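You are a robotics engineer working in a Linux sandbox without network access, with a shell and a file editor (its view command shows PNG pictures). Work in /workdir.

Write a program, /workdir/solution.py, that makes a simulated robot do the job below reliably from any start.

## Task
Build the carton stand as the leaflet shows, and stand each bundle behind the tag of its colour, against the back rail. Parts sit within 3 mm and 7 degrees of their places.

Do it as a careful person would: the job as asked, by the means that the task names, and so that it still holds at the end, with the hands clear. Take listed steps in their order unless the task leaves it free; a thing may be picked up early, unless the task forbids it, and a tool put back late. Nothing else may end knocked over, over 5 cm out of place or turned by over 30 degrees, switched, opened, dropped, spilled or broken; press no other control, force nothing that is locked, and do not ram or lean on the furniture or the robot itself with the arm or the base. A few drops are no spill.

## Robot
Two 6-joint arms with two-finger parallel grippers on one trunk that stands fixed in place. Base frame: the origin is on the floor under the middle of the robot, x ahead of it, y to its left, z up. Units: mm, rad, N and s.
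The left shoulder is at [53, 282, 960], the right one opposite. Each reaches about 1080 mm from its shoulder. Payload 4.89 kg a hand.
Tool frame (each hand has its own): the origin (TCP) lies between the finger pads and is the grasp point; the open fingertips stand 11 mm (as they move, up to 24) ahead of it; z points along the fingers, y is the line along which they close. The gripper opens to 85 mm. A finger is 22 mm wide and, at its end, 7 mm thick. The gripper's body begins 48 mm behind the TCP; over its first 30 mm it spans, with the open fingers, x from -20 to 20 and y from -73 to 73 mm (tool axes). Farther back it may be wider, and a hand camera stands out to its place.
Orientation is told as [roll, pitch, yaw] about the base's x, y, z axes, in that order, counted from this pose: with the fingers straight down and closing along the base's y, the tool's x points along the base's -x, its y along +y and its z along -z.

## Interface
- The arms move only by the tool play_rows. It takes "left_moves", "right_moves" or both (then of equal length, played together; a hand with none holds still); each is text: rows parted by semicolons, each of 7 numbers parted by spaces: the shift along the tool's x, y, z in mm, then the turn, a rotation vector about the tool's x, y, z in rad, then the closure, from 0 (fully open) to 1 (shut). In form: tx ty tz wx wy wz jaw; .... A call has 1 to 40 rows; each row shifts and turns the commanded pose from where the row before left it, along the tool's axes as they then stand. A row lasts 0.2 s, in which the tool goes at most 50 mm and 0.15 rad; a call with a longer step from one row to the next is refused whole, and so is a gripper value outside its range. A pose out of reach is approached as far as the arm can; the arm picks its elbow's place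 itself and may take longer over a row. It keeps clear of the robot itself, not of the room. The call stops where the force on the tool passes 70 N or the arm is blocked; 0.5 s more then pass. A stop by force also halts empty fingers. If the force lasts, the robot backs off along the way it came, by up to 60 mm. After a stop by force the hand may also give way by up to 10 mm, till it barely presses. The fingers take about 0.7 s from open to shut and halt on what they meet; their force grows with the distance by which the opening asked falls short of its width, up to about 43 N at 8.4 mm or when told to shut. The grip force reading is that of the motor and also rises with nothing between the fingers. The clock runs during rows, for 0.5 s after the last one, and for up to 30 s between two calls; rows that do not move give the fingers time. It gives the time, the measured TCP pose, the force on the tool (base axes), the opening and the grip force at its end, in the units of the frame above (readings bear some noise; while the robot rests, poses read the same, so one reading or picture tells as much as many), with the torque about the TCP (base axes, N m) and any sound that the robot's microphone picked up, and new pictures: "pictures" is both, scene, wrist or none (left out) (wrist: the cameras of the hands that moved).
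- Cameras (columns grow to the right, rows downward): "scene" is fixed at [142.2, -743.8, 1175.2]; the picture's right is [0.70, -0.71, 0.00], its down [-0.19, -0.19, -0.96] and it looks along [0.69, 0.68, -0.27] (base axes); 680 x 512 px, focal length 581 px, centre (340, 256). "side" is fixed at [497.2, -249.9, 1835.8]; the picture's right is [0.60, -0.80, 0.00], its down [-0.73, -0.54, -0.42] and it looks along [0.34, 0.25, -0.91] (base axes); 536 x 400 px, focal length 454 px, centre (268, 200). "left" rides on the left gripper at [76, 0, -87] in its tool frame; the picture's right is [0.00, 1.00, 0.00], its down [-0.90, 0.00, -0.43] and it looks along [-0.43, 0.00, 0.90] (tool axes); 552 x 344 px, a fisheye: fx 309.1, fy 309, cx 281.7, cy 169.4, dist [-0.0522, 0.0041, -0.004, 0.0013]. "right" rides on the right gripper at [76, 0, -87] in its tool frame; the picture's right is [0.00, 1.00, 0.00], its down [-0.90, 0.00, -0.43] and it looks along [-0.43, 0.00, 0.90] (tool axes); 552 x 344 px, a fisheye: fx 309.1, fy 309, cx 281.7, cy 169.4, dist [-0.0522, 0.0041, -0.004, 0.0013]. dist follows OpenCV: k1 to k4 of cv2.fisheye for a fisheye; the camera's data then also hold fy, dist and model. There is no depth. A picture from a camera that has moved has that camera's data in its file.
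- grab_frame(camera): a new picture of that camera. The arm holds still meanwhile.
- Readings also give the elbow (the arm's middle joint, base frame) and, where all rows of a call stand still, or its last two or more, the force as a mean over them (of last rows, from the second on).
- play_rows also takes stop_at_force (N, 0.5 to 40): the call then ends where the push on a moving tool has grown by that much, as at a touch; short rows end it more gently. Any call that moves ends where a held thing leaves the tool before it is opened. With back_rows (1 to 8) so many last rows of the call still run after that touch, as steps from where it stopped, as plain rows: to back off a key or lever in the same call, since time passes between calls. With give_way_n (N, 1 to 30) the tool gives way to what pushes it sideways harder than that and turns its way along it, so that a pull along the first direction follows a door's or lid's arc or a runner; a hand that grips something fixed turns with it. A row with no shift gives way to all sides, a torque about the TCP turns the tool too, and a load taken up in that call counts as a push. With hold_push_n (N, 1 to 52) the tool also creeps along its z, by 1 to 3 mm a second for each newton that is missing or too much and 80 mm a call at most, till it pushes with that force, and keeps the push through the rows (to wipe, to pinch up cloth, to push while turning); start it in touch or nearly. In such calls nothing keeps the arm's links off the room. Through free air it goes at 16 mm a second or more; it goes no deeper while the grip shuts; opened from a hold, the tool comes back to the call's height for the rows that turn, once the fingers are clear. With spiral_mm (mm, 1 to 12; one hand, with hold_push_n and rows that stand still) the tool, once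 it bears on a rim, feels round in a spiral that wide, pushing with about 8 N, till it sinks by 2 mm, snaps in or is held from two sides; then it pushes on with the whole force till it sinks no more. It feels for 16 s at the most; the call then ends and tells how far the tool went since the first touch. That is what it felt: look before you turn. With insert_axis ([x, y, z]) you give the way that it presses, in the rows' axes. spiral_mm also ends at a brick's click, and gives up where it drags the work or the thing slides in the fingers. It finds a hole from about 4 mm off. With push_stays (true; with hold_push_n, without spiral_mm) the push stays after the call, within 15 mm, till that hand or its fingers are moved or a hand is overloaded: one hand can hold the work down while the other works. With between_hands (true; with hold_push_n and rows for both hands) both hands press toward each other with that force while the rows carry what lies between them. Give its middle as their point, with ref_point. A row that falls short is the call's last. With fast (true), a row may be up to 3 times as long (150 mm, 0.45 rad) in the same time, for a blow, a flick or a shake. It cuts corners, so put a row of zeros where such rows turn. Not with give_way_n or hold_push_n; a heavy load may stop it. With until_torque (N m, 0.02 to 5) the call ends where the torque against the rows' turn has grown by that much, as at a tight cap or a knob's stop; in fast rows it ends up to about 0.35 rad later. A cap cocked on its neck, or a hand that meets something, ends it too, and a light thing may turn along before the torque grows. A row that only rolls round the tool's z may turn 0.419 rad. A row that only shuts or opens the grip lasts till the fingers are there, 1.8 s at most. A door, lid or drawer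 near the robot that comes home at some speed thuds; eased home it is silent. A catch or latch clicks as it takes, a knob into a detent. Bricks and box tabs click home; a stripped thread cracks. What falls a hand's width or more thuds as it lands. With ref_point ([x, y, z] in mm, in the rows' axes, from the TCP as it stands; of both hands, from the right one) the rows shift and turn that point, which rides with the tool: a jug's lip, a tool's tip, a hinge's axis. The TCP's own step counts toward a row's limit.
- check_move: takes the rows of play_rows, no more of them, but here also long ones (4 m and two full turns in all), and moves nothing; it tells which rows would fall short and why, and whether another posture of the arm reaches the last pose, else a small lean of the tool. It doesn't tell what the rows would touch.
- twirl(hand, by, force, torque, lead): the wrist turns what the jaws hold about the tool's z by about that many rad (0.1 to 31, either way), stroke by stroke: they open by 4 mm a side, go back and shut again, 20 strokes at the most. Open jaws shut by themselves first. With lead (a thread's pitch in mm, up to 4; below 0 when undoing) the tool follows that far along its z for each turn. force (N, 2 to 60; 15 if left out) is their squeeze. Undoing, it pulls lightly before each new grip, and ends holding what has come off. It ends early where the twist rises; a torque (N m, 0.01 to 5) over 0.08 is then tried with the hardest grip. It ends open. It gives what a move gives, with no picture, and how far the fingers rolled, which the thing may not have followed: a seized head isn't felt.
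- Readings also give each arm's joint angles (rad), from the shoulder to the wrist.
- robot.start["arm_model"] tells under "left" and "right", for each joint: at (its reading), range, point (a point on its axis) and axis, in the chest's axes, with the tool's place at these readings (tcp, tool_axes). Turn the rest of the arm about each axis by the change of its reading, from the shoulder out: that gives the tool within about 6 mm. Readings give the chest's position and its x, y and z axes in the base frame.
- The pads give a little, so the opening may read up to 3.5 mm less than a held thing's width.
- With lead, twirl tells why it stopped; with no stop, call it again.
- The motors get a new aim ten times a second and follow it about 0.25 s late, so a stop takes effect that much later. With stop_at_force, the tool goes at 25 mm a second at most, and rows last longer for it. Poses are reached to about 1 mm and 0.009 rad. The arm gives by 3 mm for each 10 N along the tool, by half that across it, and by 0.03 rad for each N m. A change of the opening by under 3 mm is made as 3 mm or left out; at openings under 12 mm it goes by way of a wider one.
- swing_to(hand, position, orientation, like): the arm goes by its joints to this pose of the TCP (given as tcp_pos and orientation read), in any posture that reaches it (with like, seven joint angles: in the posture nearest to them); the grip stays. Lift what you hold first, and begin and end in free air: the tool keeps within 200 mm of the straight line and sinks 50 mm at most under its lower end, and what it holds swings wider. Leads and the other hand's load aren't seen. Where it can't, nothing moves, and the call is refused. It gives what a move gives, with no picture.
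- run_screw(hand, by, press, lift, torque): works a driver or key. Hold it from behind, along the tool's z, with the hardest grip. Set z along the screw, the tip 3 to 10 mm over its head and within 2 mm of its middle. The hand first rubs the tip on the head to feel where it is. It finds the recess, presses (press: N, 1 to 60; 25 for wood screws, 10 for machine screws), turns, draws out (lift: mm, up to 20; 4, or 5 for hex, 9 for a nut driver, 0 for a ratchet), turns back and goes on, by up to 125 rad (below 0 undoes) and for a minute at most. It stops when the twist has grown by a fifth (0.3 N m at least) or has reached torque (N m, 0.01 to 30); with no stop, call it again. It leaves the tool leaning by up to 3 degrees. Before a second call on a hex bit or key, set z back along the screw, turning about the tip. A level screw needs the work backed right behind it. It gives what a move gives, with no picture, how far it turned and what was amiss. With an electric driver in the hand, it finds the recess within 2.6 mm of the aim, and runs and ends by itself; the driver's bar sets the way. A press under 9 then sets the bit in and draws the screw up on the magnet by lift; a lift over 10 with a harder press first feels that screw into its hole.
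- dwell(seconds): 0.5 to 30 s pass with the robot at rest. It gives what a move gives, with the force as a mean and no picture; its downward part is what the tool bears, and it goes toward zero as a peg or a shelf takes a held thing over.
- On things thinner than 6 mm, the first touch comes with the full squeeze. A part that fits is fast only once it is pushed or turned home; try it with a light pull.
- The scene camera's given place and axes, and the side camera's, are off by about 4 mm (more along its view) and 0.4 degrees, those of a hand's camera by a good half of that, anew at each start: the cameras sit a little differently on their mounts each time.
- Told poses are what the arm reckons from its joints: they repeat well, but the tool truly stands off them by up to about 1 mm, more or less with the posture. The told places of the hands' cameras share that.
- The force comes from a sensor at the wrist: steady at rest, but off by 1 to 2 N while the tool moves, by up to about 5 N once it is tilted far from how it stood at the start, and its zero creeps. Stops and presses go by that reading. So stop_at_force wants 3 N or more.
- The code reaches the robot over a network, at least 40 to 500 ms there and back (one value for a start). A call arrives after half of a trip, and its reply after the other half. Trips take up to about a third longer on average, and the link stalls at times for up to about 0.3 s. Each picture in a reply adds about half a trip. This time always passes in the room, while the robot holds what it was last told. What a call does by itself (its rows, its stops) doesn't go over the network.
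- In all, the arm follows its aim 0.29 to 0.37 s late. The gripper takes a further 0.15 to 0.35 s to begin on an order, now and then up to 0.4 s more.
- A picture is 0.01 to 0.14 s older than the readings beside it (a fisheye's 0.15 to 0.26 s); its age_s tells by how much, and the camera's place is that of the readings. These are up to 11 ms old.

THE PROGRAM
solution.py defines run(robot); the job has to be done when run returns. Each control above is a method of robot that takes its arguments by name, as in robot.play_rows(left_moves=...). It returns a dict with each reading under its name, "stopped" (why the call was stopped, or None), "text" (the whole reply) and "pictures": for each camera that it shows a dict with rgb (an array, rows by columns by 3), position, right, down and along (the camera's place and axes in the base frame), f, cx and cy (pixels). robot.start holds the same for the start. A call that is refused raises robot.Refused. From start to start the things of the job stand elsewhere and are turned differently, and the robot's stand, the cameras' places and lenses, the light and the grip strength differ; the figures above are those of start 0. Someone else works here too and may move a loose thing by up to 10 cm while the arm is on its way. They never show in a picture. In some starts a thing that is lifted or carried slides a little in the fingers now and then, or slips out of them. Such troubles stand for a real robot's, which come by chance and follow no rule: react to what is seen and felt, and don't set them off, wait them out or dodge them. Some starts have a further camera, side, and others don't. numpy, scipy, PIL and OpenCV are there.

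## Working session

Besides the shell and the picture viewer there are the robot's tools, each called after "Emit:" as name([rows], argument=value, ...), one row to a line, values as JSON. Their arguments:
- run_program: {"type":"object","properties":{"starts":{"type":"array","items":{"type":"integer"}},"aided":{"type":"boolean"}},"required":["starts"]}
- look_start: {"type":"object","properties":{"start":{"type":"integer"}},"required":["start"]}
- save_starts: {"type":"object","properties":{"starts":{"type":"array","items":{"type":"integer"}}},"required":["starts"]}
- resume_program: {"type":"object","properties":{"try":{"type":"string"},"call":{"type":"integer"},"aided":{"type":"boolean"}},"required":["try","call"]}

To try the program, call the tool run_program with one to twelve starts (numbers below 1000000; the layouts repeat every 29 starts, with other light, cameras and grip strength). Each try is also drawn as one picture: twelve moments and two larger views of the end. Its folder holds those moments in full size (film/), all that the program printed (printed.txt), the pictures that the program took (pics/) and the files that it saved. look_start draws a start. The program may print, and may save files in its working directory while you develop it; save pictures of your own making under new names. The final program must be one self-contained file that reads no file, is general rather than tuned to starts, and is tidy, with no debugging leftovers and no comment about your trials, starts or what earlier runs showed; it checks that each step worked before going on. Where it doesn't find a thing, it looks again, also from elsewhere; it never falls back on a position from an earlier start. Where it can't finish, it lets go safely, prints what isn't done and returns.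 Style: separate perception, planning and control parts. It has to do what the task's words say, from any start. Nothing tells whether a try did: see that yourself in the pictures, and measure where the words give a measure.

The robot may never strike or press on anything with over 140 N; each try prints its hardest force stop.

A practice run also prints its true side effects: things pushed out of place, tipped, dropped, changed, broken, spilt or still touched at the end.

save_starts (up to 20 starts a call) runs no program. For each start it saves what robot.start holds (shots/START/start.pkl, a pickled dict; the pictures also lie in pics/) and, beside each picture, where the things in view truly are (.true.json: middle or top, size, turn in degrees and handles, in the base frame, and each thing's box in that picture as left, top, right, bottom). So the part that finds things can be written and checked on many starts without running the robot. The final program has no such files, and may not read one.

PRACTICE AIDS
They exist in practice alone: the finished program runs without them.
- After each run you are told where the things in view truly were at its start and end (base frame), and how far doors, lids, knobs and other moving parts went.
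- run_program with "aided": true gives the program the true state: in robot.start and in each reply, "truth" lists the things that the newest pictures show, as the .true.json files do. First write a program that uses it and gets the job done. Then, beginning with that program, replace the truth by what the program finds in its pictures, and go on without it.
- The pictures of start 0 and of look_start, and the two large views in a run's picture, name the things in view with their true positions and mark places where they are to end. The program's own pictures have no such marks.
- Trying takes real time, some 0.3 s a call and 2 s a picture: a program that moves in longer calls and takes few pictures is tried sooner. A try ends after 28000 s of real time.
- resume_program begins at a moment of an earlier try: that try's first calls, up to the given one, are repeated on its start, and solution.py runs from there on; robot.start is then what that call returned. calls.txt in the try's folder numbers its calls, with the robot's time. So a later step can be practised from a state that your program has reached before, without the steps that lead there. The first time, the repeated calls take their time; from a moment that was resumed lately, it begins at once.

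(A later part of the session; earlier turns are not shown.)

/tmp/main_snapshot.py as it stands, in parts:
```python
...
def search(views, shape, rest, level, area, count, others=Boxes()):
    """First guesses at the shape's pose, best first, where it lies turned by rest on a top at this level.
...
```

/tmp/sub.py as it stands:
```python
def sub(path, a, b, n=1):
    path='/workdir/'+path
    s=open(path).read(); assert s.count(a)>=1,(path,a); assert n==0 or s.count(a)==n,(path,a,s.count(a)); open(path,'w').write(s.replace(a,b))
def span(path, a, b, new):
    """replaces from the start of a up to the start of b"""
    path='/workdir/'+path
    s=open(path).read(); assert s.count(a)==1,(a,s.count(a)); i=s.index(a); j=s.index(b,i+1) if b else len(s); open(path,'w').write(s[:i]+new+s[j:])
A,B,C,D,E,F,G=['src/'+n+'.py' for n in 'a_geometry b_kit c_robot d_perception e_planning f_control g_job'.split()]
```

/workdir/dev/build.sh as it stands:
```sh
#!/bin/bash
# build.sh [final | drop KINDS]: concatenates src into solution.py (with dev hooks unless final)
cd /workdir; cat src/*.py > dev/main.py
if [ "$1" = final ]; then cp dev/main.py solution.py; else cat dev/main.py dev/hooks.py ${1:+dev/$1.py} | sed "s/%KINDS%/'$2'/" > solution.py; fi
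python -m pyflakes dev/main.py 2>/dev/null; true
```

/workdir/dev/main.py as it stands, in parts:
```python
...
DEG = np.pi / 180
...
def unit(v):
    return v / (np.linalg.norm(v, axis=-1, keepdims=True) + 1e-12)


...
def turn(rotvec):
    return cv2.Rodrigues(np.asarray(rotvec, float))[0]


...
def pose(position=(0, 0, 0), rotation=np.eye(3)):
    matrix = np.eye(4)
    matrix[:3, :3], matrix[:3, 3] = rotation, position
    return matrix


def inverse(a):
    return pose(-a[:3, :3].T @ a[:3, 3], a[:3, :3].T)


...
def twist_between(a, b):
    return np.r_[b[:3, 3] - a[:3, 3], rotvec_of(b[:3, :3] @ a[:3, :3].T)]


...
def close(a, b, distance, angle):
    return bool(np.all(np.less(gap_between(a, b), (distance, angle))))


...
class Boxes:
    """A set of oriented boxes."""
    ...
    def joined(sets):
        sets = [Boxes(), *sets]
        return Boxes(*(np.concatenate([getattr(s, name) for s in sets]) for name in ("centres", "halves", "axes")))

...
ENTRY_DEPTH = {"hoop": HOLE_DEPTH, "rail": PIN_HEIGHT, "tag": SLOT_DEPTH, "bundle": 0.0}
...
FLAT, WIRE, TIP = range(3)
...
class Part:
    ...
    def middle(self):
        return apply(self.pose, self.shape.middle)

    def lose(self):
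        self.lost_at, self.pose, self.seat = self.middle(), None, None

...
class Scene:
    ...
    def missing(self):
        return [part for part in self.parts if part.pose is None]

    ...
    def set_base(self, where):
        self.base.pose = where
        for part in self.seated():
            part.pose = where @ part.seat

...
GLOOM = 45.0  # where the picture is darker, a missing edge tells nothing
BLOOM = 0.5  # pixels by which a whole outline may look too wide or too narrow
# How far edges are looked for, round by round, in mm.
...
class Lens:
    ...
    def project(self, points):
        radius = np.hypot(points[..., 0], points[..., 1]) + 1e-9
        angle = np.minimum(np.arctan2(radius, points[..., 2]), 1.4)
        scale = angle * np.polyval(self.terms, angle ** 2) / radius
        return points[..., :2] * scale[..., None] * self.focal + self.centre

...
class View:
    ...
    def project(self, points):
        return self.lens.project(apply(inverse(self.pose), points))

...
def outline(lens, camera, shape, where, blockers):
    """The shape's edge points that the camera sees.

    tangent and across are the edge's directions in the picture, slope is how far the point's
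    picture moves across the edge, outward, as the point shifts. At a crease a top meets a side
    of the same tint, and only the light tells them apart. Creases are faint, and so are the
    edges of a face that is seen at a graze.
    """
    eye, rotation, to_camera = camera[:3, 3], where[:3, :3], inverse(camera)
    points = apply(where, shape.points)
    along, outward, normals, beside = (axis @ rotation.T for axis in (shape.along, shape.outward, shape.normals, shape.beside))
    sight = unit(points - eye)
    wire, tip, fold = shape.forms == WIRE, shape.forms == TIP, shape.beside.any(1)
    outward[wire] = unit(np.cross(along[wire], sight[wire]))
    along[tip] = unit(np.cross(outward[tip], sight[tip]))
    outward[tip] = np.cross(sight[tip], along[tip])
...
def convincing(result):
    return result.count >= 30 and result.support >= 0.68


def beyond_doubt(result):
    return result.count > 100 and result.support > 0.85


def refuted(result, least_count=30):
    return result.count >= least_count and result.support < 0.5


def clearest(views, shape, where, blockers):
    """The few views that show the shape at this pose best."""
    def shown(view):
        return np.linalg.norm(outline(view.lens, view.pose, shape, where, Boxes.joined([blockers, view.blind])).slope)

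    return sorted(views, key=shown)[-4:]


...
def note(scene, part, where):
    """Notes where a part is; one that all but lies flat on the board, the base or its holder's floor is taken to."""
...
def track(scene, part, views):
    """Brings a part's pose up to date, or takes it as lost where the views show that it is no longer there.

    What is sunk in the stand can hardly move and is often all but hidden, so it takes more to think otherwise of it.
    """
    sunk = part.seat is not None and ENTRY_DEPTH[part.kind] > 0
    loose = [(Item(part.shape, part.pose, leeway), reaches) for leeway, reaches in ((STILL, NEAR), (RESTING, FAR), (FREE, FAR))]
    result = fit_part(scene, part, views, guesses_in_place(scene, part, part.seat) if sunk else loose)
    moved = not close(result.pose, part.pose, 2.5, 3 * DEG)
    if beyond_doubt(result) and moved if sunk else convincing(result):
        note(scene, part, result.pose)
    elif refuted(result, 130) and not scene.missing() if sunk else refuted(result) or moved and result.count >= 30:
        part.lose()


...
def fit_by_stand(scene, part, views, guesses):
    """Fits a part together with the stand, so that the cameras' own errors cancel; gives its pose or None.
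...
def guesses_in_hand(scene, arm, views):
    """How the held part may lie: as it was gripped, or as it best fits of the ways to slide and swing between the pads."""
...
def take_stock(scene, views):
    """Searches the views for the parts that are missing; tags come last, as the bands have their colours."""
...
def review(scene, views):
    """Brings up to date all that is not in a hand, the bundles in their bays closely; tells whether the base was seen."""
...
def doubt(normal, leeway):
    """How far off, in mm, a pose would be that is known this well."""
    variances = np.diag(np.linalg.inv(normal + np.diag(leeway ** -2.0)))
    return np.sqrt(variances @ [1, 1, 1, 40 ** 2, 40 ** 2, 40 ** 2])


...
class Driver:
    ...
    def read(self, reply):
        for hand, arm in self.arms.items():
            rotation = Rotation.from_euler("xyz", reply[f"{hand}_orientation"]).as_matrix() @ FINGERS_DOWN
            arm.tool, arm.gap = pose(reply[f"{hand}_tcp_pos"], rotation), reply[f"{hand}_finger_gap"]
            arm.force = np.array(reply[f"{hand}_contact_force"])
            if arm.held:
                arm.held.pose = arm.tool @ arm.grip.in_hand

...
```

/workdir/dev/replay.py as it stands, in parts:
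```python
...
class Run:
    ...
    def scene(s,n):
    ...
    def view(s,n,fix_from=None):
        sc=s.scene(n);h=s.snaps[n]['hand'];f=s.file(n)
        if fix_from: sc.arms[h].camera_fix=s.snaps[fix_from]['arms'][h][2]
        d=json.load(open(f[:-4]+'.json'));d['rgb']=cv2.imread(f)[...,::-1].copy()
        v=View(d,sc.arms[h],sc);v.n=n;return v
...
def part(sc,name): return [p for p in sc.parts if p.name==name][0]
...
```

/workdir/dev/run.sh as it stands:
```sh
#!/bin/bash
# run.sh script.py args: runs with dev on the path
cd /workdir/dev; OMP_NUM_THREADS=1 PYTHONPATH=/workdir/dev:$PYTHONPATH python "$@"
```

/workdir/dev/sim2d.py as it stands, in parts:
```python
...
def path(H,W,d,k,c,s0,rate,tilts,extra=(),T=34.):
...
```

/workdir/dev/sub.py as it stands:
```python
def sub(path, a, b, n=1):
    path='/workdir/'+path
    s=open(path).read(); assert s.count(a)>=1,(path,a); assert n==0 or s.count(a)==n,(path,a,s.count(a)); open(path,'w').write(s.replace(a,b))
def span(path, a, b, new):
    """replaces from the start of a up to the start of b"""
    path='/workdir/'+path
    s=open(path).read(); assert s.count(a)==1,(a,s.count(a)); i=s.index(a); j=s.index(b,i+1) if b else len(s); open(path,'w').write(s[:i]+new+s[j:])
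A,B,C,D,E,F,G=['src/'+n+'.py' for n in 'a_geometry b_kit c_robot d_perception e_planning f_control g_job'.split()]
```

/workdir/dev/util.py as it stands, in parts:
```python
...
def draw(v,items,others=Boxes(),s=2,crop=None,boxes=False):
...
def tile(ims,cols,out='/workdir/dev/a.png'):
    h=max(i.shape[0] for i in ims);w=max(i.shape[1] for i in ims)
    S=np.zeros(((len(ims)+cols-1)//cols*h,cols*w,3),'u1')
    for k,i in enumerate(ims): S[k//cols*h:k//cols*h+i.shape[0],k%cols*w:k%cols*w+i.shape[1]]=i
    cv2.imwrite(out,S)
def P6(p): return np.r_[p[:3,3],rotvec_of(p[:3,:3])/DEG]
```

```bash
cd /workdir; cd dev; cat > /tmp/t.py <<'EOF'
from replay import *
import re,os
for d in sorted(glob.glob('/workdir/runs/04[12]_start*')+glob.glob('/workdir/runs/02[01]_start*')):
    log=open(d+'/log.txt').read().splitlines()
    pairs=[];w34=False
    for l in log:
        if ' PUT ' in l: w34=' tag ' in l and ('w34' in l or 'w50' in l)
        if 'SEAT' in l or 'TROUBLE' in l: w34=False
        m=re.search(r'fit tag \w+ \[(\d+), (\d+)\]',l)
        if m and w34 and (int(m[1]),int(m[2])) not in pairs: pairs.append((int(m[1]),int(m[2])))
    if not pairs: continue
    r=Run(os.path.basename(d))
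    for a,b in pairs:
        sc=r.scene(max(a,b)); arm=[x for x in sc.arms.values() if x.held]
        if not arm: continue
        vs=[r.view(a),r.view(b)]; arm=arm[0]; p=arm.held
        for v in vs: v.scene=sc
        own=[v for v in vs if v.hand==arm.hand]; base=sc.base.pose.copy(); out=[]
        for some in (vs,own):
            sc.set_base(base)
            seen=fit_by_stand(sc,p,some,guesses_in_hand(sc,arm,some))
            out.append(None if seen is None else base@inverse(sc.base.pose)@seen)
        f=lambda x,y:'   none   ' if x is None or y is None else np.round(twist_between(x,y)*[1,1,1,57,57,57],1)
        print(os.path.basename(d)[:11],a,p.name[:6],int(arm.grip.width),'own-prior',f(p.pose,out[1]),'both-own',f(out[1],out[0]))
EOF
timeout 570 ./run.sh /tmp/t.py
```

```text
020_start38 161 green  34 own-prior [-0.9  0.5 -0.4  0.4  0.2  0. ] both-own [ 0.1 -0.4  0.5  0.1  0.   0. ]
020_start38 178 orange 34 own-prior [-0.7 -0.1 -1.6  0.8 -0.  -0. ] both-own [ 0.1  0.5 -0.9 -0.2  0.1  0. ]
020_start38 212 blue t 34 own-prior [-0.2 -0.1  0.  -0.6  0.   0.1] both-own [ 0.1  0.8  0.5  0.   0.  -0. ]
020_start42 198 green  34 own-prior [ 0.3 -1.6 -0.2 -0.8  0.1  0.1] both-own [ 0.   0.2  0.1  0.   0.  -0. ]
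020_start42 209 green  34 own-prior [-0.2 -1.9  0.1 -0.9  0.1  0. ] both-own [ 0.   0.2  0.2  0.1  0.1 -0. ]
020_start42 248 orange 34 own-prior    none    both-own    none   
020_start42 265 blue t 34 own-prior [ 0.1 -1.   0.2 -0.8  0.1  0. ] both-own [-0.   0.3  0.1  0.2 -0.  -0. ]
020_start43 199 blue t 50 own-prior [-0.  -0.1  0.4 -0.2 -0.4 -0. ] both-own [ 1.4 -0.1  2.1  0.  -1.  -0.1]
020_start43 216 blue t 34 own-prior [ 0.2  0.2 -1.   0.2  0.1 -0. ] both-own [-1.9 -0.3  0.1 -0.   0.1 -0. ]
021_start60 194 blue t 34 own-prior [ 1.7 -0.2 -3.1 -0.1  2.7  0.1] both-own [-0.8  0.1  0.7  0.2 -3.7 -0. ]
041_start67 149 green  34 own-prior [-0.5  0.4 -0.   0.2  0.  -0. ] both-own [ 0.  -0.2  0.1 -0.  -0.   0. ]
041_start67 166 orange 34 own-prior [-0.4  0.9 -0.1  0.2  0.1  0. ] both-own [-0.  -0.3  0.4  0.   0.  -0.1]
041_start67 200 blue t 34 own-prior [-0.3 -1.3 -0.2 -1.1  0.1  0.1] both-own [ 0.   0.6  0.3  0.3 -0.   0. ]
041_start71 149 green  34 own-prior [-0.3 -0.3 -0.3 -0.6  0.1  0. ] both-own    none   
041_start71 161 green  34 own-prior [-0.2 -0.7  0.  -0.7  0.1  0. ] both-own    none   
041_start71 172 green  34 own-prior [-0.2 -0.8 -0.1 -0.7  0.1  0.1] both-own [-0.   1.2  1.6  5.5  0.2  0.1]
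041_start71 176 green  34 own-prior [ 0.1  0.2 -0.1 -0.1 -0.  -0. ] both-own    none   
041_start71 189 green  34 own-prior [-0.2  0.1  0.  -0.   0.  -0.1] both-own [-0.  -0.8 -0.8 -5.9  0.1  0.1]
041_start71 193 green  34 own-prior [ 0.2 -0.3 -0.1 -0.  -0.1  0. ] both-own    none   
041_start71 204 green  34 own-prior [-0.  -0.5 -0.1 -0.1 -0.  -0. ] both-own    none   
041_start71 215 green  34 own-prior [-0.1 -0.5 -0.2 -0.  -0.   0. ] both-own    none   
041_start71 227 green  34 own-prior [ 0.1 -0.6  0.   0.  -0.1 -0. ] both-own [ 0.  -0.3 -0.3  0.   0.  -0. ]
041_start71 244 orange 34 own-prior    none    both-own    none   
041_start71 261 blue t 34 own-prior [-0.3 -0.6  0.4 -0.6  0.1 -0. ] both-own [-0.   0.2  0.1 -0.  -0.   0. ]
042_start71 150 green  34 own-prior [-0.2 -0.3 -0.1 -0.5 -0.  -0. ] both-own [-0.1  0.9  1.   6.4  0.1  0.2]
042_start71 153 green  34 own-prior [-0.1 -0.3  0.5 -0.1 -0.2  0. ] both-own [-0.  -0.6 -0.6 -6.5 -0.1  0.1]
042_start71 157 green  34 own-prior [ 0.3 -0.  -0.3 -0.1 -0.1 -0. ] both-own [-0.1 -1.1 -1.3  0.3 -0.   0.1]
042_start71 162 green  34 own-prior [-0.1  0.1  0.1  0.   0.   0. ] both-own [-0.1  3.2  3.8  5.2  0.1  0.1]
042_start71 166 green  34 own-prior [ 0.4 -0.  -0.2  0.  -0.2 -0. ] both-own [ 0.1  0.5  0.8 -7.2 -0.3  0. ]
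042_start71 170 green  34 own-prior [-0.1 -0.1 -0.4  0.3  0.  -0.1] both-own [-0.  -2.  -2.8  1.4  0.5  0.1]
042_start71 187 orange 34 own-prior    none    both-own    none   
042_start71 204 blue t 34 own-prior [-0.1 -0.4  0.2 -0.5 -0.   0. ] both-own [-0.   0.  -0.1  0.1 -0.   0.1]
042_start82 228 green  50 own-prior [ 1.3  0.1  0.2 -0.8  5.3 -0.1] both-own [-1.1 -0.   2.5  0.2  0.4  0.1]
042_start82 231 green  50 own-prior [ 0.2  0.  -0.8 -0.1  0.  -0. ] both-own [-0.2  0.   0.5  0.  -0.1  0. ]
042_start82 248 green  34 own-prior [-0.3 -0.3 -0.1  0.   0.2 -0. ] both-own [-1.3  0.   0.  -0.   0.3 -0.2]
```

```bash
cd /workdir/dev; ls; cat > /tmp/t.py <<'EOF'
from replay import *
import main
for name,pairs in (('041_start71',((149,150),(161,162),(172,173),(176,177),(189,190),(193,194),(204,205),(215,216),(227,228))),('042_start71',((150,151),(153,154),(157,158),(162,163),(166,167),(170,171))),('020_start42',((198,199),))):
  r=Run(name)
  for a,b in pairs:
    sc=r.scene(b); vs=[r.view(a),r.view(b)]
    arm=[x for x in sc.arms.values() if x.held][0]; p=arm.held
    for v in vs: v.scene=sc
    w=[v for v in vs if v.hand!=arm.hand][0]
    print(name,a,'facing %.2f'%abs(unit(w.pose[:3,3]-p.middle())@p.pose[:3,0]))
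EOF
./run.sh /tmp/t.py
```

```text
a.png
b.png
b1.txt
b2.txt
bench.py
build.sh
cam0.py
d1.txt
dbg1.py
dbg2.py
dbg3.py
drop.py
dry.py
f0.txt
f1.txt
f2.txt
fake.py
fallen.py
falls.py
fitshow.py
hooks.py
kin0.py
lib0.py
m0.pkl
main.py
mkresume.py
replay.py
run.sh
sheet.py
sil.py
sim2d.py
stock.py
sub.py
t1.py
t2.py
t3.py
t4.py
truths.py
util.py
x_pass.py
x_tip.py
x_tip2.py
041_start71 149 facing 0.23
041_start71 161 facing 0.28
041_start71 172 facing 0.23
041_start71 176 facing 0.27
041_start71 189 facing 0.25
041_start71 193 facing 0.25
041_start71 204 facing 0.23
041_start71 215 facing 0.40
041_start71 227 facing 0.48
042_start71 150 facing 0.23
042_start71 153 facing 0.23
042_start71 157 facing 0.23
042_start71 162 facing 0.23
042_start71 166 facing 0.27
042_start71 170 facing 0.24
020_start42 198 facing 0.31
```

```bash
cd /workdir/dev; grep -n "faint" ../src/*.py; head -40 stock.py; head -40 fallen.py; grep -n "def knowledge" -A14 ../src/e_planning.py
```

```text
../src/d_perception.py:99:Outline = namedtuple("Outline", "index points pixels tangent across slope crease faint")
../src/d_perception.py:107:    of the same tint, and only the light tells them apart. Creases are faint, and so are the
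../src/d_perception.py:135:    faint = crease | ((shape.forms == FLAT) & (facing < 0.2))[index]
../src/d_perception.py:136:    return Outline(*(column[keep] for column in (index, points, pixels, tangent, across, slope, crease, faint)))
../src/d_perception.py:148:    index, points, pixels, tangent, across, slope, crease, faint = outline(view.lens, camera, shape, where, blockers)
../src/d_perception.py:178:    telling = lit & ~faint & view.before_bench(points)
"""stock.py RUN first count [lost x y z]: re-runs review + take_stock on a run's views"""
from replay import *
r=Run(sys.argv[1]);ns=[n for n in sorted(r.snaps) if n>=int(sys.argv[2])][:int(sys.argv[3])]
sc=r.scene(ns[-1]);views=[r.view(n) for n in ns];print(ns)
for p in sc.missing():
    if len(sys.argv)>4: p.lost_at=np.array(sys.argv[4:7],float)
was={p.name:p.pose for p in sc.parts}
_fr=main.fit_part
def fr(sc,p,v,g,tr):
    x=_fr(sc,p,v,g,tr)
    if x.support>.5 and p.pose is None or p.pose is not None and x.support<.85: print('   ',p.name,'fit',P6(x.pose),'%.2f'%x.support,x.count)
    return x
main.fit_part=fr
t=time.time();print(review(sc,views));take_stock(sc,views);print('%.1fs'%(time.time()-t))
for p in sc.parts:
    if p.pose is None or was[p.name] is None or not close(p.pose,was[p.name],1.5,.03): print(p.name,None if p.pose is None else (P6(p.pose),p.middle()))
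ims=[draw(v,[(p.shape,p.pose) for p in sc.located()],Boxes.joined(p.holder for p in sc.parts),s=1) for v in views[-9:]];tile(ims,3)
"""fallen.py [RUN...]: re-runs the first survey after each loss; compares with what the run found"""
from replay import *
import re
def cases(name):
    r=Run(name);L=open(r.dir+'/log.txt').read()
    for m in re.finditer(r'\[ *(\d+) +\d+s\] TROUBLE the (.*) slipped',L): yield r,int(m.group(1)),m.group(2)
for name in sys.argv[1:]:
    for r,n,nm in cases(name):
        ns=[k for k in sorted(r.snaps) if k>n][:10]
        if len(ns)<10: continue
        sc=r.scene(ns[0]);views=[r.view(k) for k in ns];t=time.time();p=part(sc,nm);lost=p.lost_at
        best=[];_fp=fit_part
        def fp(s_,q,*a):
            x=_fp(s_,q,*a)
            if q is p: best.append((round(float(x.support),2),x.count))
            return x
        main.fit_part=fp
        review(sc,views[:6]);take_stock(sc,views)
        print(name,n,nm,'lost',lost.round(),'->',None if p.pose is None else (p.middle().round(),p.pose[2,:3].round(2)),[q.name for q in sc.missing()],'try',len(best),sorted(best)[-1:],'%.0fs'%(time.time()-t),flush=True)
540:def knowledge(arm, tool, shape, where, blockers):
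541-    """What a picture from this pose of the tool would tell of the shape's pose, as a normal matrix."""
542-    hiding = Boxes.joined([blockers, body_boxes(arm.hand, tool, arm.gap, with_camera=False)])
543-    rows = lever(outline(arm.lens, tool @ CAMERA_ON_TOOL, shape, where, hiding), pose(where[:3, 3]))
544-    return rows.T @ rows
545-
546-
547-def doubt(normal, leeway):
548-    """How far off, in mm, a pose would be that is known this well."""
549-    variances = np.diag(np.linalg.inv(normal + np.diag(leeway ** -2.0)))
550-    return np.sqrt(variances @ [1, 1, 1, 40 ** 2, 40 ** 2, 40 ** 2])
551-
552-
553-def watching_poses(scene, watcher, part, passing):
554-    """Poses from which the free hand sees both the base and the part, best first.
```

```bash
cd /workdir/dev; cat > /tmp/p.py <<'EOF'
from sub import *
sub(D,'''edges of a face that is seen at a graze.
''','''edges of a face that is seen at a graze, which a tag's mirrors what is round it.
''') if 0 else None
sub(D,'''    faint = crease | ((shape.forms == FLAT) & (facing < 0.2))[index]''','''    faint = crease | ((shape.forms == FLAT) & (facing < (GLOSSY_GRAZE if shape.kind == "tag" else GRAZE)))[index]''')
sub(D,'''BLOOM = 0.5''','''GRAZE, GLOSSY_GRAZE = 0.2, 0.45  # sines of the angles under which a matt face and a glossy one lose their tint
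BLOOM = 0.5''')
EOF
./run.sh /tmp/p.py && ./build.sh drop none
cat > /tmp/t.py <<'EOF'
from replay import *
import re,os,main
ds=sorted(glob.glob('/workdir/runs/04[12]_start*'))[int(sys.argv[1])::2]
same=0
for d in ds:
    log=open(d+'/log.txt').read().splitlines()
    pairs=[];w=False
    for l in log:
        if ' PUT ' in l: w=' tag ' in l
        if 'SEAT' in l or 'TROUBLE' in l: w=False
        m=re.search(r'fit tag \w+ \[(\d+), (\d+)\]',l)
        if m and w and (int(m[1]),int(m[2])) not in pairs: pairs.append((int(m[1]),int(m[2])))
    r=Run(os.path.basename(d))
    for a,b in pairs:
        sc=r.scene(max(a,b)); arm=[x for x in sc.arms.values() if x.held]
        if not arm: continue
        vs=[r.view(a),r.view(b)]; arm=arm[0]; p=arm.held
        for v in vs: v.scene=sc
        base=sc.base.pose.copy(); out=[]
        for g in (0.2,0.45):
            main.GLOSSY_GRAZE=g
            sc.set_base(base)
            seen=fit_by_stand(sc,p,vs,guesses_in_hand(sc,arm,vs))
            out.append(None if seen is None else base@inverse(sc.base.pose)@seen)
        if (out[0] is None and out[1] is None) or (out[0] is not None and out[1] is not None and close(out[0],out[1],.3,.01)): same+=1; continue
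        f=lambda x,y:'   none   ' if x is None or y is None else np.round(twist_between(x,y)*[1,1,1,57,57,57],1)
        print(os.path.basename(d)[:11],a,p.name[:6],int(arm.grip.width),'old',f(p.pose,out[0]),'new',f(p.pose,out[1]),flush=True)
print('same',same)
EOF
(timeout 560 ./run.sh /tmp/t.py 0 > f0.txt 2>&1 & timeout 560 ./run.sh /tmp/t.py 1 > f1.txt 2>&1; wait); cat f0.txt f1.txt
```

```text
042_start71 150 green  34 old [-0.4  0.6  0.9  5.9  0.   0.2] new [-0.2  0.   0.2 -0.4 -0.  -0. ]
042_start71 157 green  34 old [ 0.2 -1.1 -1.6  0.2 -0.1  0.1] new [ 0.3  0.1 -0.3 -0.1 -0.  -0.1]
042_start71 162 green  34 old [-0.3  3.3  3.9  5.2  0.2  0.1] new [-0.2  0.5  0.6 -0.1  0.1 -0. ]
042_start71 166 green  34 old [ 0.5  0.4  0.6 -7.2 -0.5  0. ] new [ 0.3  0.4  0.3 -0.3 -0.1 -0.1]
042_start71 170 green  34 old [-0.2 -2.1 -3.2  1.7  0.5  0.1] new [-0.1 -0.1 -0.3  0.3  0.  -0.1]
same 51
041_start65 162 blue t 6 old [-0.1  1.7  0.9  0.9 -0.4  0. ] new [-0.4 -0.6  0.6 -0.3 -0.1 -0.1]
041_start71 149 green  34 old    none    new [-0.3 -0.5 -0.4 -0.6  0.2  0. ]
041_start71 161 green  34 old    none    new [-0.2 -0.6  0.1 -0.7  0.1  0. ]
041_start71 172 green  34 old [-0.2  0.4  1.5  4.8  0.2  0.2] new [-0.2 -0.7  0.  -0.7  0.1  0. ]
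041_start71 176 green  34 old    none    new [ 0.1  1.6  1.7 -7.6 -0.1 -0. ]
041_start71 193 green  34 old    none    new [ 0.2 -0.2  0.  -0.  -0.   0. ]
041_start71 204 green  34 old    none    new [-0.  -0.5  0.  -0.2  0.  -0. ]
041_start71 215 green  34 old    none    new [-0.1 -0.8 -0.4 -0.  -0.1  0.1]
same 51
```

```bash
cd /workdir/dev; cat > /tmp/t.py <<'EOF'
from replay import *
import re,os,main
ds=sorted(glob.glob('/workdir/runs/04[12]_start*')+glob.glob('/workdir/runs/02[01]_start*')+glob.glob('/workdir/runs/019_start*'))[int(sys.argv[1])::2]
same=0
for d in ds:
    r=Run(os.path.basename(d));L=open(d+'/log.txt').read()
    first=int(re.search(r'\[ *(\d+) +\d+s\] PICK',L)[1])
    cases=[('first',[k for k in sorted(r.snaps) if k<=first][-6:])] if 'runs/04' in d else []
    for m in re.finditer(r'\[ *(\d+) +\d+s\] TROUBLE the (\w+ tag) slipped',L): cases.append((m[2],[k for k in sorted(r.snaps) if k>int(m[1])][:10]))
    for nm,ns in cases:
        out=[]
        for g in (0.2,0.45):
            main.GLOSSY_GRAZE=g
            if nm=='first':
                sc=r.scene(min(k for k in r.snaps if k>first))
                for t in sc.tags: t.pose,t.holder=None,Boxes()
            else: sc=r.scene(ns[0])
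            views=[r.view(k) for k in ns]
            for v in views: v.scene=sc
            if nm!='first': review(sc,views[:6])
            take_stock(sc,views)
            out.append([t.pose for t in sc.tags])
        for t,a,b in zip(sc.tags,*out):
            flip=pose(rotation=turn(np.pi*Z))
            if (a is None and b is None) or (a is not None and b is not None and (close(a,b,1,.04) or close(a,b@flip,1,.04))): same+=1
            else: print(os.path.basename(d),nm,t.name,None if a is None else P6(a),None if b is None else P6(b),flush=True)
print('same',same)
EOF
(timeout 570 ./run.sh /tmp/t.py 0 > f0.txt 2>&1 & timeout 570 ./run.sh /tmp/t.py 1 > f1.txt 2>&1; wait); cat f0.txt f1.txt
```

```text
021_start60 blue tag red tag [742.47 214.48 767.43  15.39  -2.13  -0.76] [738.48 213.6  763.7    7.14 -11.37 178.03]
same 63
042_start82 green tag green tag [790.5  228.35 761.32  64.74 -62.42  76.46] [790.14 229.18 762.21  69.81  66.65 -60.38]
same 67
```

```bash
cd /workdir/dev; grep -v "fit \| play " ../runs/021_start60/log.txt | grep -E "^\[(1[5-9][0-9]|2[0-4][0-9]) " | grep -i "tag" | cut -c1-170;  grep "PART red tag" ../runs/021_start60/log.txt | head -3; cat > /tmp/t.py <<'EOF'
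from replay import *
import main
r=Run('021_start60');ns=[k for k in sorted(r.snaps) if k>161][:10];print(ns)
_fp=main.fit_part
def fp(s_,q,*a):
    x=_fp(s_,q,*a)
    if q.kind=='tag' and (q.pose is not None or x.support>.6): print('  ',q.name,P6(x.pose),'%.2f'%x.support,x.count)
    return x
main.fit_part=fp
ims=[]
for g in (0.2,0.45):
    main.GLOSSY_GRAZE=g;print(g)
    sc=r.scene(ns[0]);views=[r.view(k) for k in ns]
    for v in views: v.scene=sc
    review(sc,views[:6]);print('stock');take_stock(sc,views)
    print([(t.name,None if t.pose is None else P6(t.pose)) for t in sc.tags])
    red=sc.tags[3]
    for v in clearest(views,red.shape,red.pose,Boxes()):
        im=draw(v,[(t.shape,t.pose) for t in sc.tags if t.pose is not None],Boxes.joined(p.holder for p in sc.parts),s=3)
        c=(v.project(red.middle()[None])[0]*3).astype(int)
        im=cv2.copyMakeBorder(im,250,250,250,250,0)
        ims.append(im[c[1]+50:c[1]+450,c[0]+50:c[0]+450].copy())
tile(ims,4)
EOF
./run.sh /tmp/t.py
```

```text
[155   360s] SEAT green tag [-0.01  0.38 -0.08 -0.14  0.49  0.12] base [848.63 -88.6  780.81   0.     0.    -0.28] 
[155   360s] PICK blue tag      left  cost  3.1 site [ 0.  0. 41.] w 6 tilt  0 roll   91 str 591 room 9.0 open 24 at [740. 278. 817.] cpu 0.2
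[161   374s] PUT  blue tag      left  cost  1.5 site [ 0.  0. 41.] w 6 tilt  0 roll   64 str 731 room 9.0 open 24 lean 0 cpu 0.0
[161   374s] TROUBLE the blue tag slipped out of the left hand
[184   416s] PART green tag [743.12  -9.82 760.73  -0.14   0.49  -0.17] seat OK
[184   416s] PART blue tag [752.62 288.4  780.05  69.61 -68.71  71.45]  
[184   416s] PART orange tag [739.67  85.05 762.81   0.     0.    -0.22]  
[184   416s] PART red tag [742.47 214.48 767.43  15.39  -2.13  -0.76]  
[184   416s] FOUND blue tag [753. 263. 780.] up [ 1.   -0.02  0.01]
[184   416s] PICK blue tag      left  cost 26.7 site [ 0.  0. 38.] w34 skim tilt 29 roll   74 str 646 room 1.7 open 52 at [753. 245. 805.] cpu 0.6
[191   444s] PUT  blue tag      left  cost  8.7 site [ 0.  0. 38.] w34 skim tilt 60 roll  -19 str 598 room 2.6 open 45 lean 0 cpu 0.0
[201   470s] SEAT blue tag [ 0.37  0.31  0.08 -0.07  0.05  0.01] base [849.21 -88.49 780.81   0.     0.    -0.28] 
[201   470s] PICK orange tag    left  cost  3.0 site [ 0.  0. 41.] w 6 tilt  0 roll   74 str 653 room 9.0 open 24 at [740.  85. 817.] cpu 0.2
[207   486s] PUT  orange tag    left  cost  1.5 site [ 0.  0. 41.] w 6 tilt  0 roll   61 str 763 room 9.0 open 24 lean 0 cpu 0.0
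[218   514s] SEAT orange tag [ 0.11  0.27  0.25 -0.1   0.01  0.06] base [848.75 -88.7  780.81  -0.    -0.    -0.26] 
[218   514s] PICK red tag       right cost  3.4 site [ 0.  0. 41.] w 6 tilt 16 roll  -57 str 766 room 9.0 open 24 at [740. 200. 820.] cpu 0.2
[222   529s] PICK red tag       right cost  3.4 site [ 0.  0. 41.] w 6 tilt 16 roll  -56 str 776 room 9.0 open 24 at [746. 209. 820.] cpu 0.1
[228   540s] PUT  red tag       right cost  1.8 site [ 0.  0. 41.] w 6 tilt  0 roll  -80 str 623 room 9.0 open 24 lean 0 cpu 0.0
[232   550s] REPLAN red tag
[232   550s] PUT  red tag       right cost  5.0 site [ 0.  0. 41.] w 6 tilt 13 roll  105 str 648 room 8.7 open 24 lean 0 cpu 0.0
[243   574s] SEAT red tag [-0.57 -0.36  0.05  0.   -0.05  0.17] base [849.31 -88.14 780.81   0.    -0.    -0.21] 
[ 36    84s] PART red tag [739.99 213.29 762.81  -0.     0.   179.32]  
[184   416s] PART red tag [742.47 214.48 767.43  15.39  -2.13  -0.76]  
[324   754s] PART red tag [ 742.38 -165.94  760.86   -0.07   -0.01  179.91] seat OK
[166, 168, 170, 172, 174, 176, 178, 180, 182, 184]
0.2
   green tag [743.12  -9.77 760.75  -0.14   0.46  -0.16] 0.90 212
   orange tag [739.67  85.05 762.91   0.01   0.02  -0.22] 1.00 248
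   red tag [738.48 213.6  763.7    7.14 -11.37 178.03] 0.67 226
stock
   blue tag [752.62 288.4  780.05  69.61 -68.71  71.45] 0.99 304
   red tag [ 740.55  201.23  815.6  -164.58    1.1    -3.07] 0.99 244
[('green tag', array([743.12,  -9.82, 760.73,  -0.14,   0.49,  -0.17])), ('blue tag', array([752.62, 288.4 , 780.05,  69.61, -68.71,  71.45])), ('orange tag', array([739.67,  85.05, 762.81,   0.  ,   0.  ,  -0.22])), ('red tag', array([742.47, 214.48, 767.43,  15.39,  -2.13,  -0.76]))]
0.45
   green tag [743.12  -9.77 760.75  -0.14   0.46  -0.16] 0.90 212
   orange tag [739.67  85.05 762.91   0.01   0.02  -0.22] 1.00 248
   red tag [738.48 213.6  763.7    7.14 -11.37 178.03] 0.75 218
stock
   blue tag [752.57 288.36 780.12  70.1  -68.68  71.2 ] 0.99 294
[('green tag', array([743.12,  -9.82, 760.73,  -0.14,   0.49,  -0.17])), ('blue tag', array([752.57, 288.36, 780.12,  70.1 , -68.68,  71.2 ])), ('orange tag', array([739.67,  85.05, 762.81,   0.  ,   0.  ,  -0.22])), ('red tag', array([738.48, 213.6 , 763.7 ,   7.14, -11.37, 178.03]))]
```

View /workdir/dev/a.png

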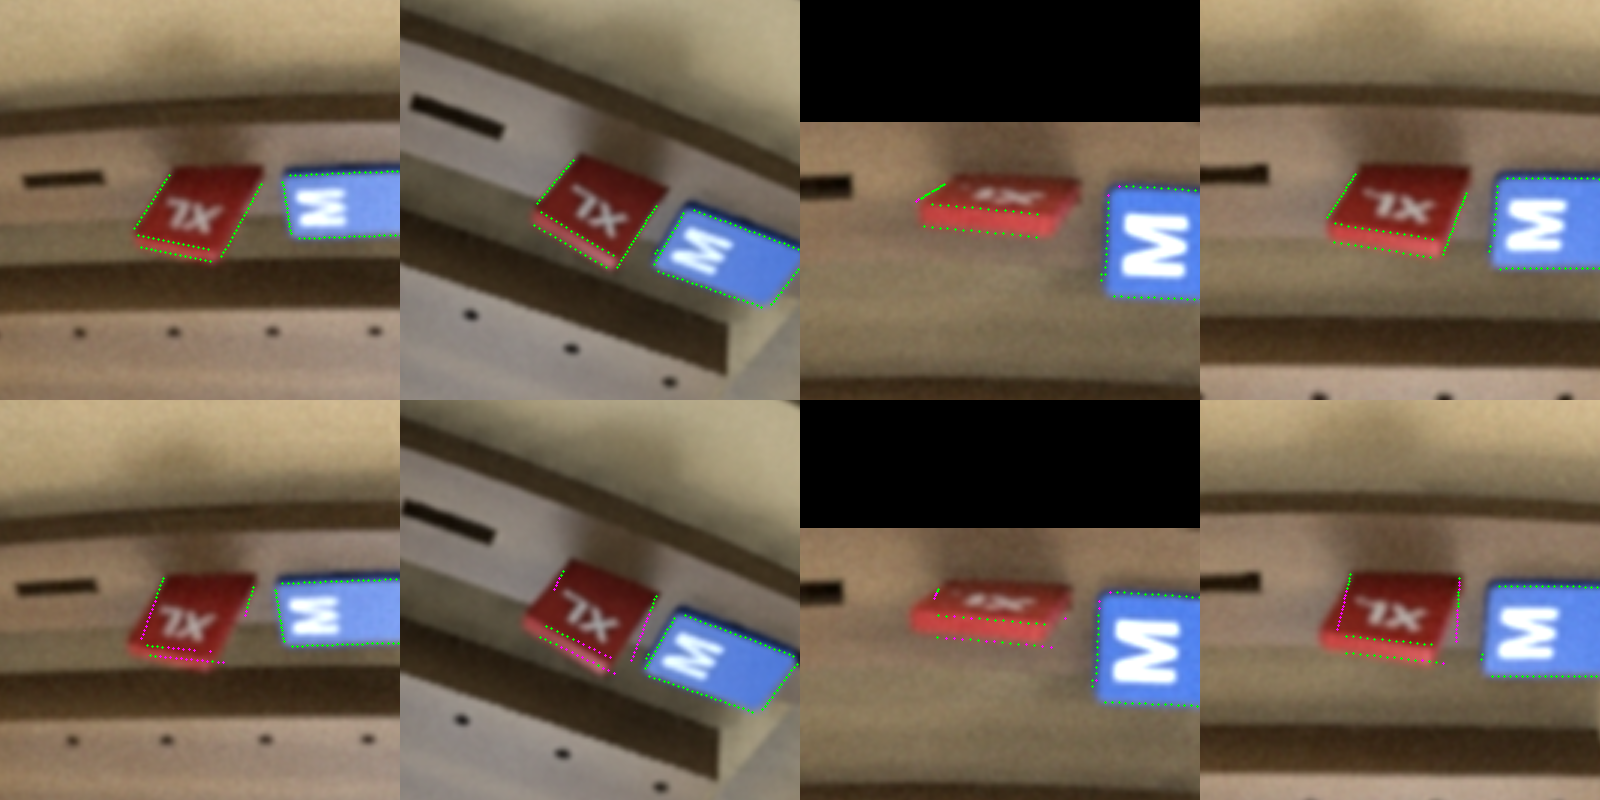

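```bash
cd /workdir/dev; cat > /tmp/t.py <<'EOF'
from replay import *
import re,os,main
ds=sorted(glob.glob('/workdir/runs/04[12]_start*')+glob.glob('/workdir/runs/02[01]_start*')+glob.glob('/workdir/runs/019_start*'))[int(sys.argv[1])::2]
total=0
_fp=main.fit_part
for d in ds:
    r=Run(os.path.basename(d));L=open(d+'/log.txt').read()
    marks=[int(m[1]) for m in re.finditer(r'\[ *(\d+) +\d+s\] TROUBLE',L)][:4]
    cases=[[k for k in sorted(r.snaps) if k>n][:6] for n in marks]+[sorted(r.snaps)[-6:]]
    for ns in cases:
        if len(ns)<3: continue
        sc=r.scene(ns[0]);views=[r.view(k) for k in ns]
        for v in views: v.scene=sc
        def fp(s_,q,*a):
            global total
            x=_fp(s_,q,*a); total+=1
            sunk=q.seat is not None and ENTRY_DEPTH[q.kind]>0
            if not sunk and not close(x.pose,q.pose,2.5,3*DEG) and convincing(x):
                print(os.path.basename(d),ns[0],q.name,'%.2f'%x.support,x.count,np.round(twist_between(q.pose,x.pose)*[1,1,1,57,57,57],1),flush=True)
            return x
        main.fit_part=fp
        review(sc,views)
print('tracks',total)
EOF
(timeout 570 ./run.sh /tmp/t.py 0 > f0.txt 2>&1 & timeout 570 ./run.sh /tmp/t.py 1 > f1.txt 2>&1; wait); cat f0.txt f1.txt
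```

```text
019_start34 423 red bundle 0.98 501 [-16.6  -2.1  -1.    0.   -0.1   2.5]
021_start60 166 red tag 0.75 218 [-1.5  0.3  0.9  7.3  4.5 -0.8]
tracks 745
020_start43 171 red tag 1.00 224 [-1.2  1.6  2.3 10.4  1.5 -0.8]
042_start82 209 green tag 0.79 312 [-1.3 -5.1  3.8  5.8 -2.1  0.2]
tracks 668
```

```bash
cd /workdir/dev; cat > /tmp/p.py <<'EOF'
from sub import *
sub(D,'''so it takes more to think otherwise of it.
    """''','''so it takes more to think otherwise of it.
    A loose part that is in full view and has moved is searched for afresh unless it fits beyond doubt.
    """''')
sub(D,'''    if beyond_doubt(result) and moved if sunk else convincing(result):
        note(scene, part, result.pose)
    elif refuted(result, 130) and not scene.missing() if sunk else refuted(result) or moved and result.count >= 30:
        part.lose()
''','''    if sunk:
        seen = moved and beyond_doubt(result)
        gone = refuted(result, 130) and not scene.missing()
    else:
        seen = beyond_doubt(result) if moved and result.count > 100 else convincing(result)
        gone = refuted(result) or moved and result.count >= 30
    if seen:
        note(scene, part, result.pose)
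    elif gone:
        part.lose()
''')
EOF
./run.sh /tmp/p.py && ./build.sh drop none
cat > /tmp/t.py <<'EOF'
from replay import *
for name,n in (('021_start60',161),('042_start82',204),('020_start43',166)):
    r=Run(name);ns=[k for k in sorted(r.snaps) if k>n][:10]
    sc=r.scene(ns[0]);views=[r.view(k) for k in ns]
    for v in views: v.scene=sc
    review(sc,views[:6]);take_stock(sc,views)
    print(name,[(t.name,None if t.pose is None else (t.middle().round(),t.pose[2,:3].round(2))) for t in sc.tags])
EOF
./run.sh /tmp/t.py; ./run.sh fake.py 13 20 2>&1 | tail -2 | cut -c1-160; ./build.sh drop none; cd ..; rm -r old/src_042; cp -r src old/src_043
```

```text
021_start60 [('green tag', (array([743., -10., 786.]), array([-0.01, -0.  ,  1.  ]))), ('blue tag', (array([753., 263., 780.]), array([ 1.  , -0.02,  0.01]))), ('orange tag', (array([740.,  85., 788.]), array([-0.,  0.,  1.]))), ('red tag', (array([742., 208., 792.]), array([0.03, 0.27, 0.96])))]
042_start82 [('green tag', (array([792., 199., 762.]), array([ 1.  , -0.04, -0.01]))), ('blue tag', (array([734., 389., 787.]), array([-0.,  0.,  1.]))), ('orange tag', (array([741., 196., 787.]), array([ 0., -0.,  1.]))), ('red tag', (array([736., 324., 787.]), array([-0.,  0.,  1.])))]
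020_start43 [('green tag', (array([734.,  50., 785.]), array([-0.,  0.,  1.]))), ('blue tag', (array([682., 309., 761.]), array([1., 0., 0.]))), ('orange tag', (array([730., 145., 787.]), array([-0.,  0.,  1.]))), ('red tag', (array([729., 270., 789.]), array([-0.03,  0.18,  0.98])))]
13 True sim 671 calls 202 pics 93 parks 14 cpu 31 slow 2.1 ['PUT  red tag       right4 lean 8', 'wind1']
20 True sim 635 calls 201 pics 93 parks 12 cpu 24 slow 3.7 []
```

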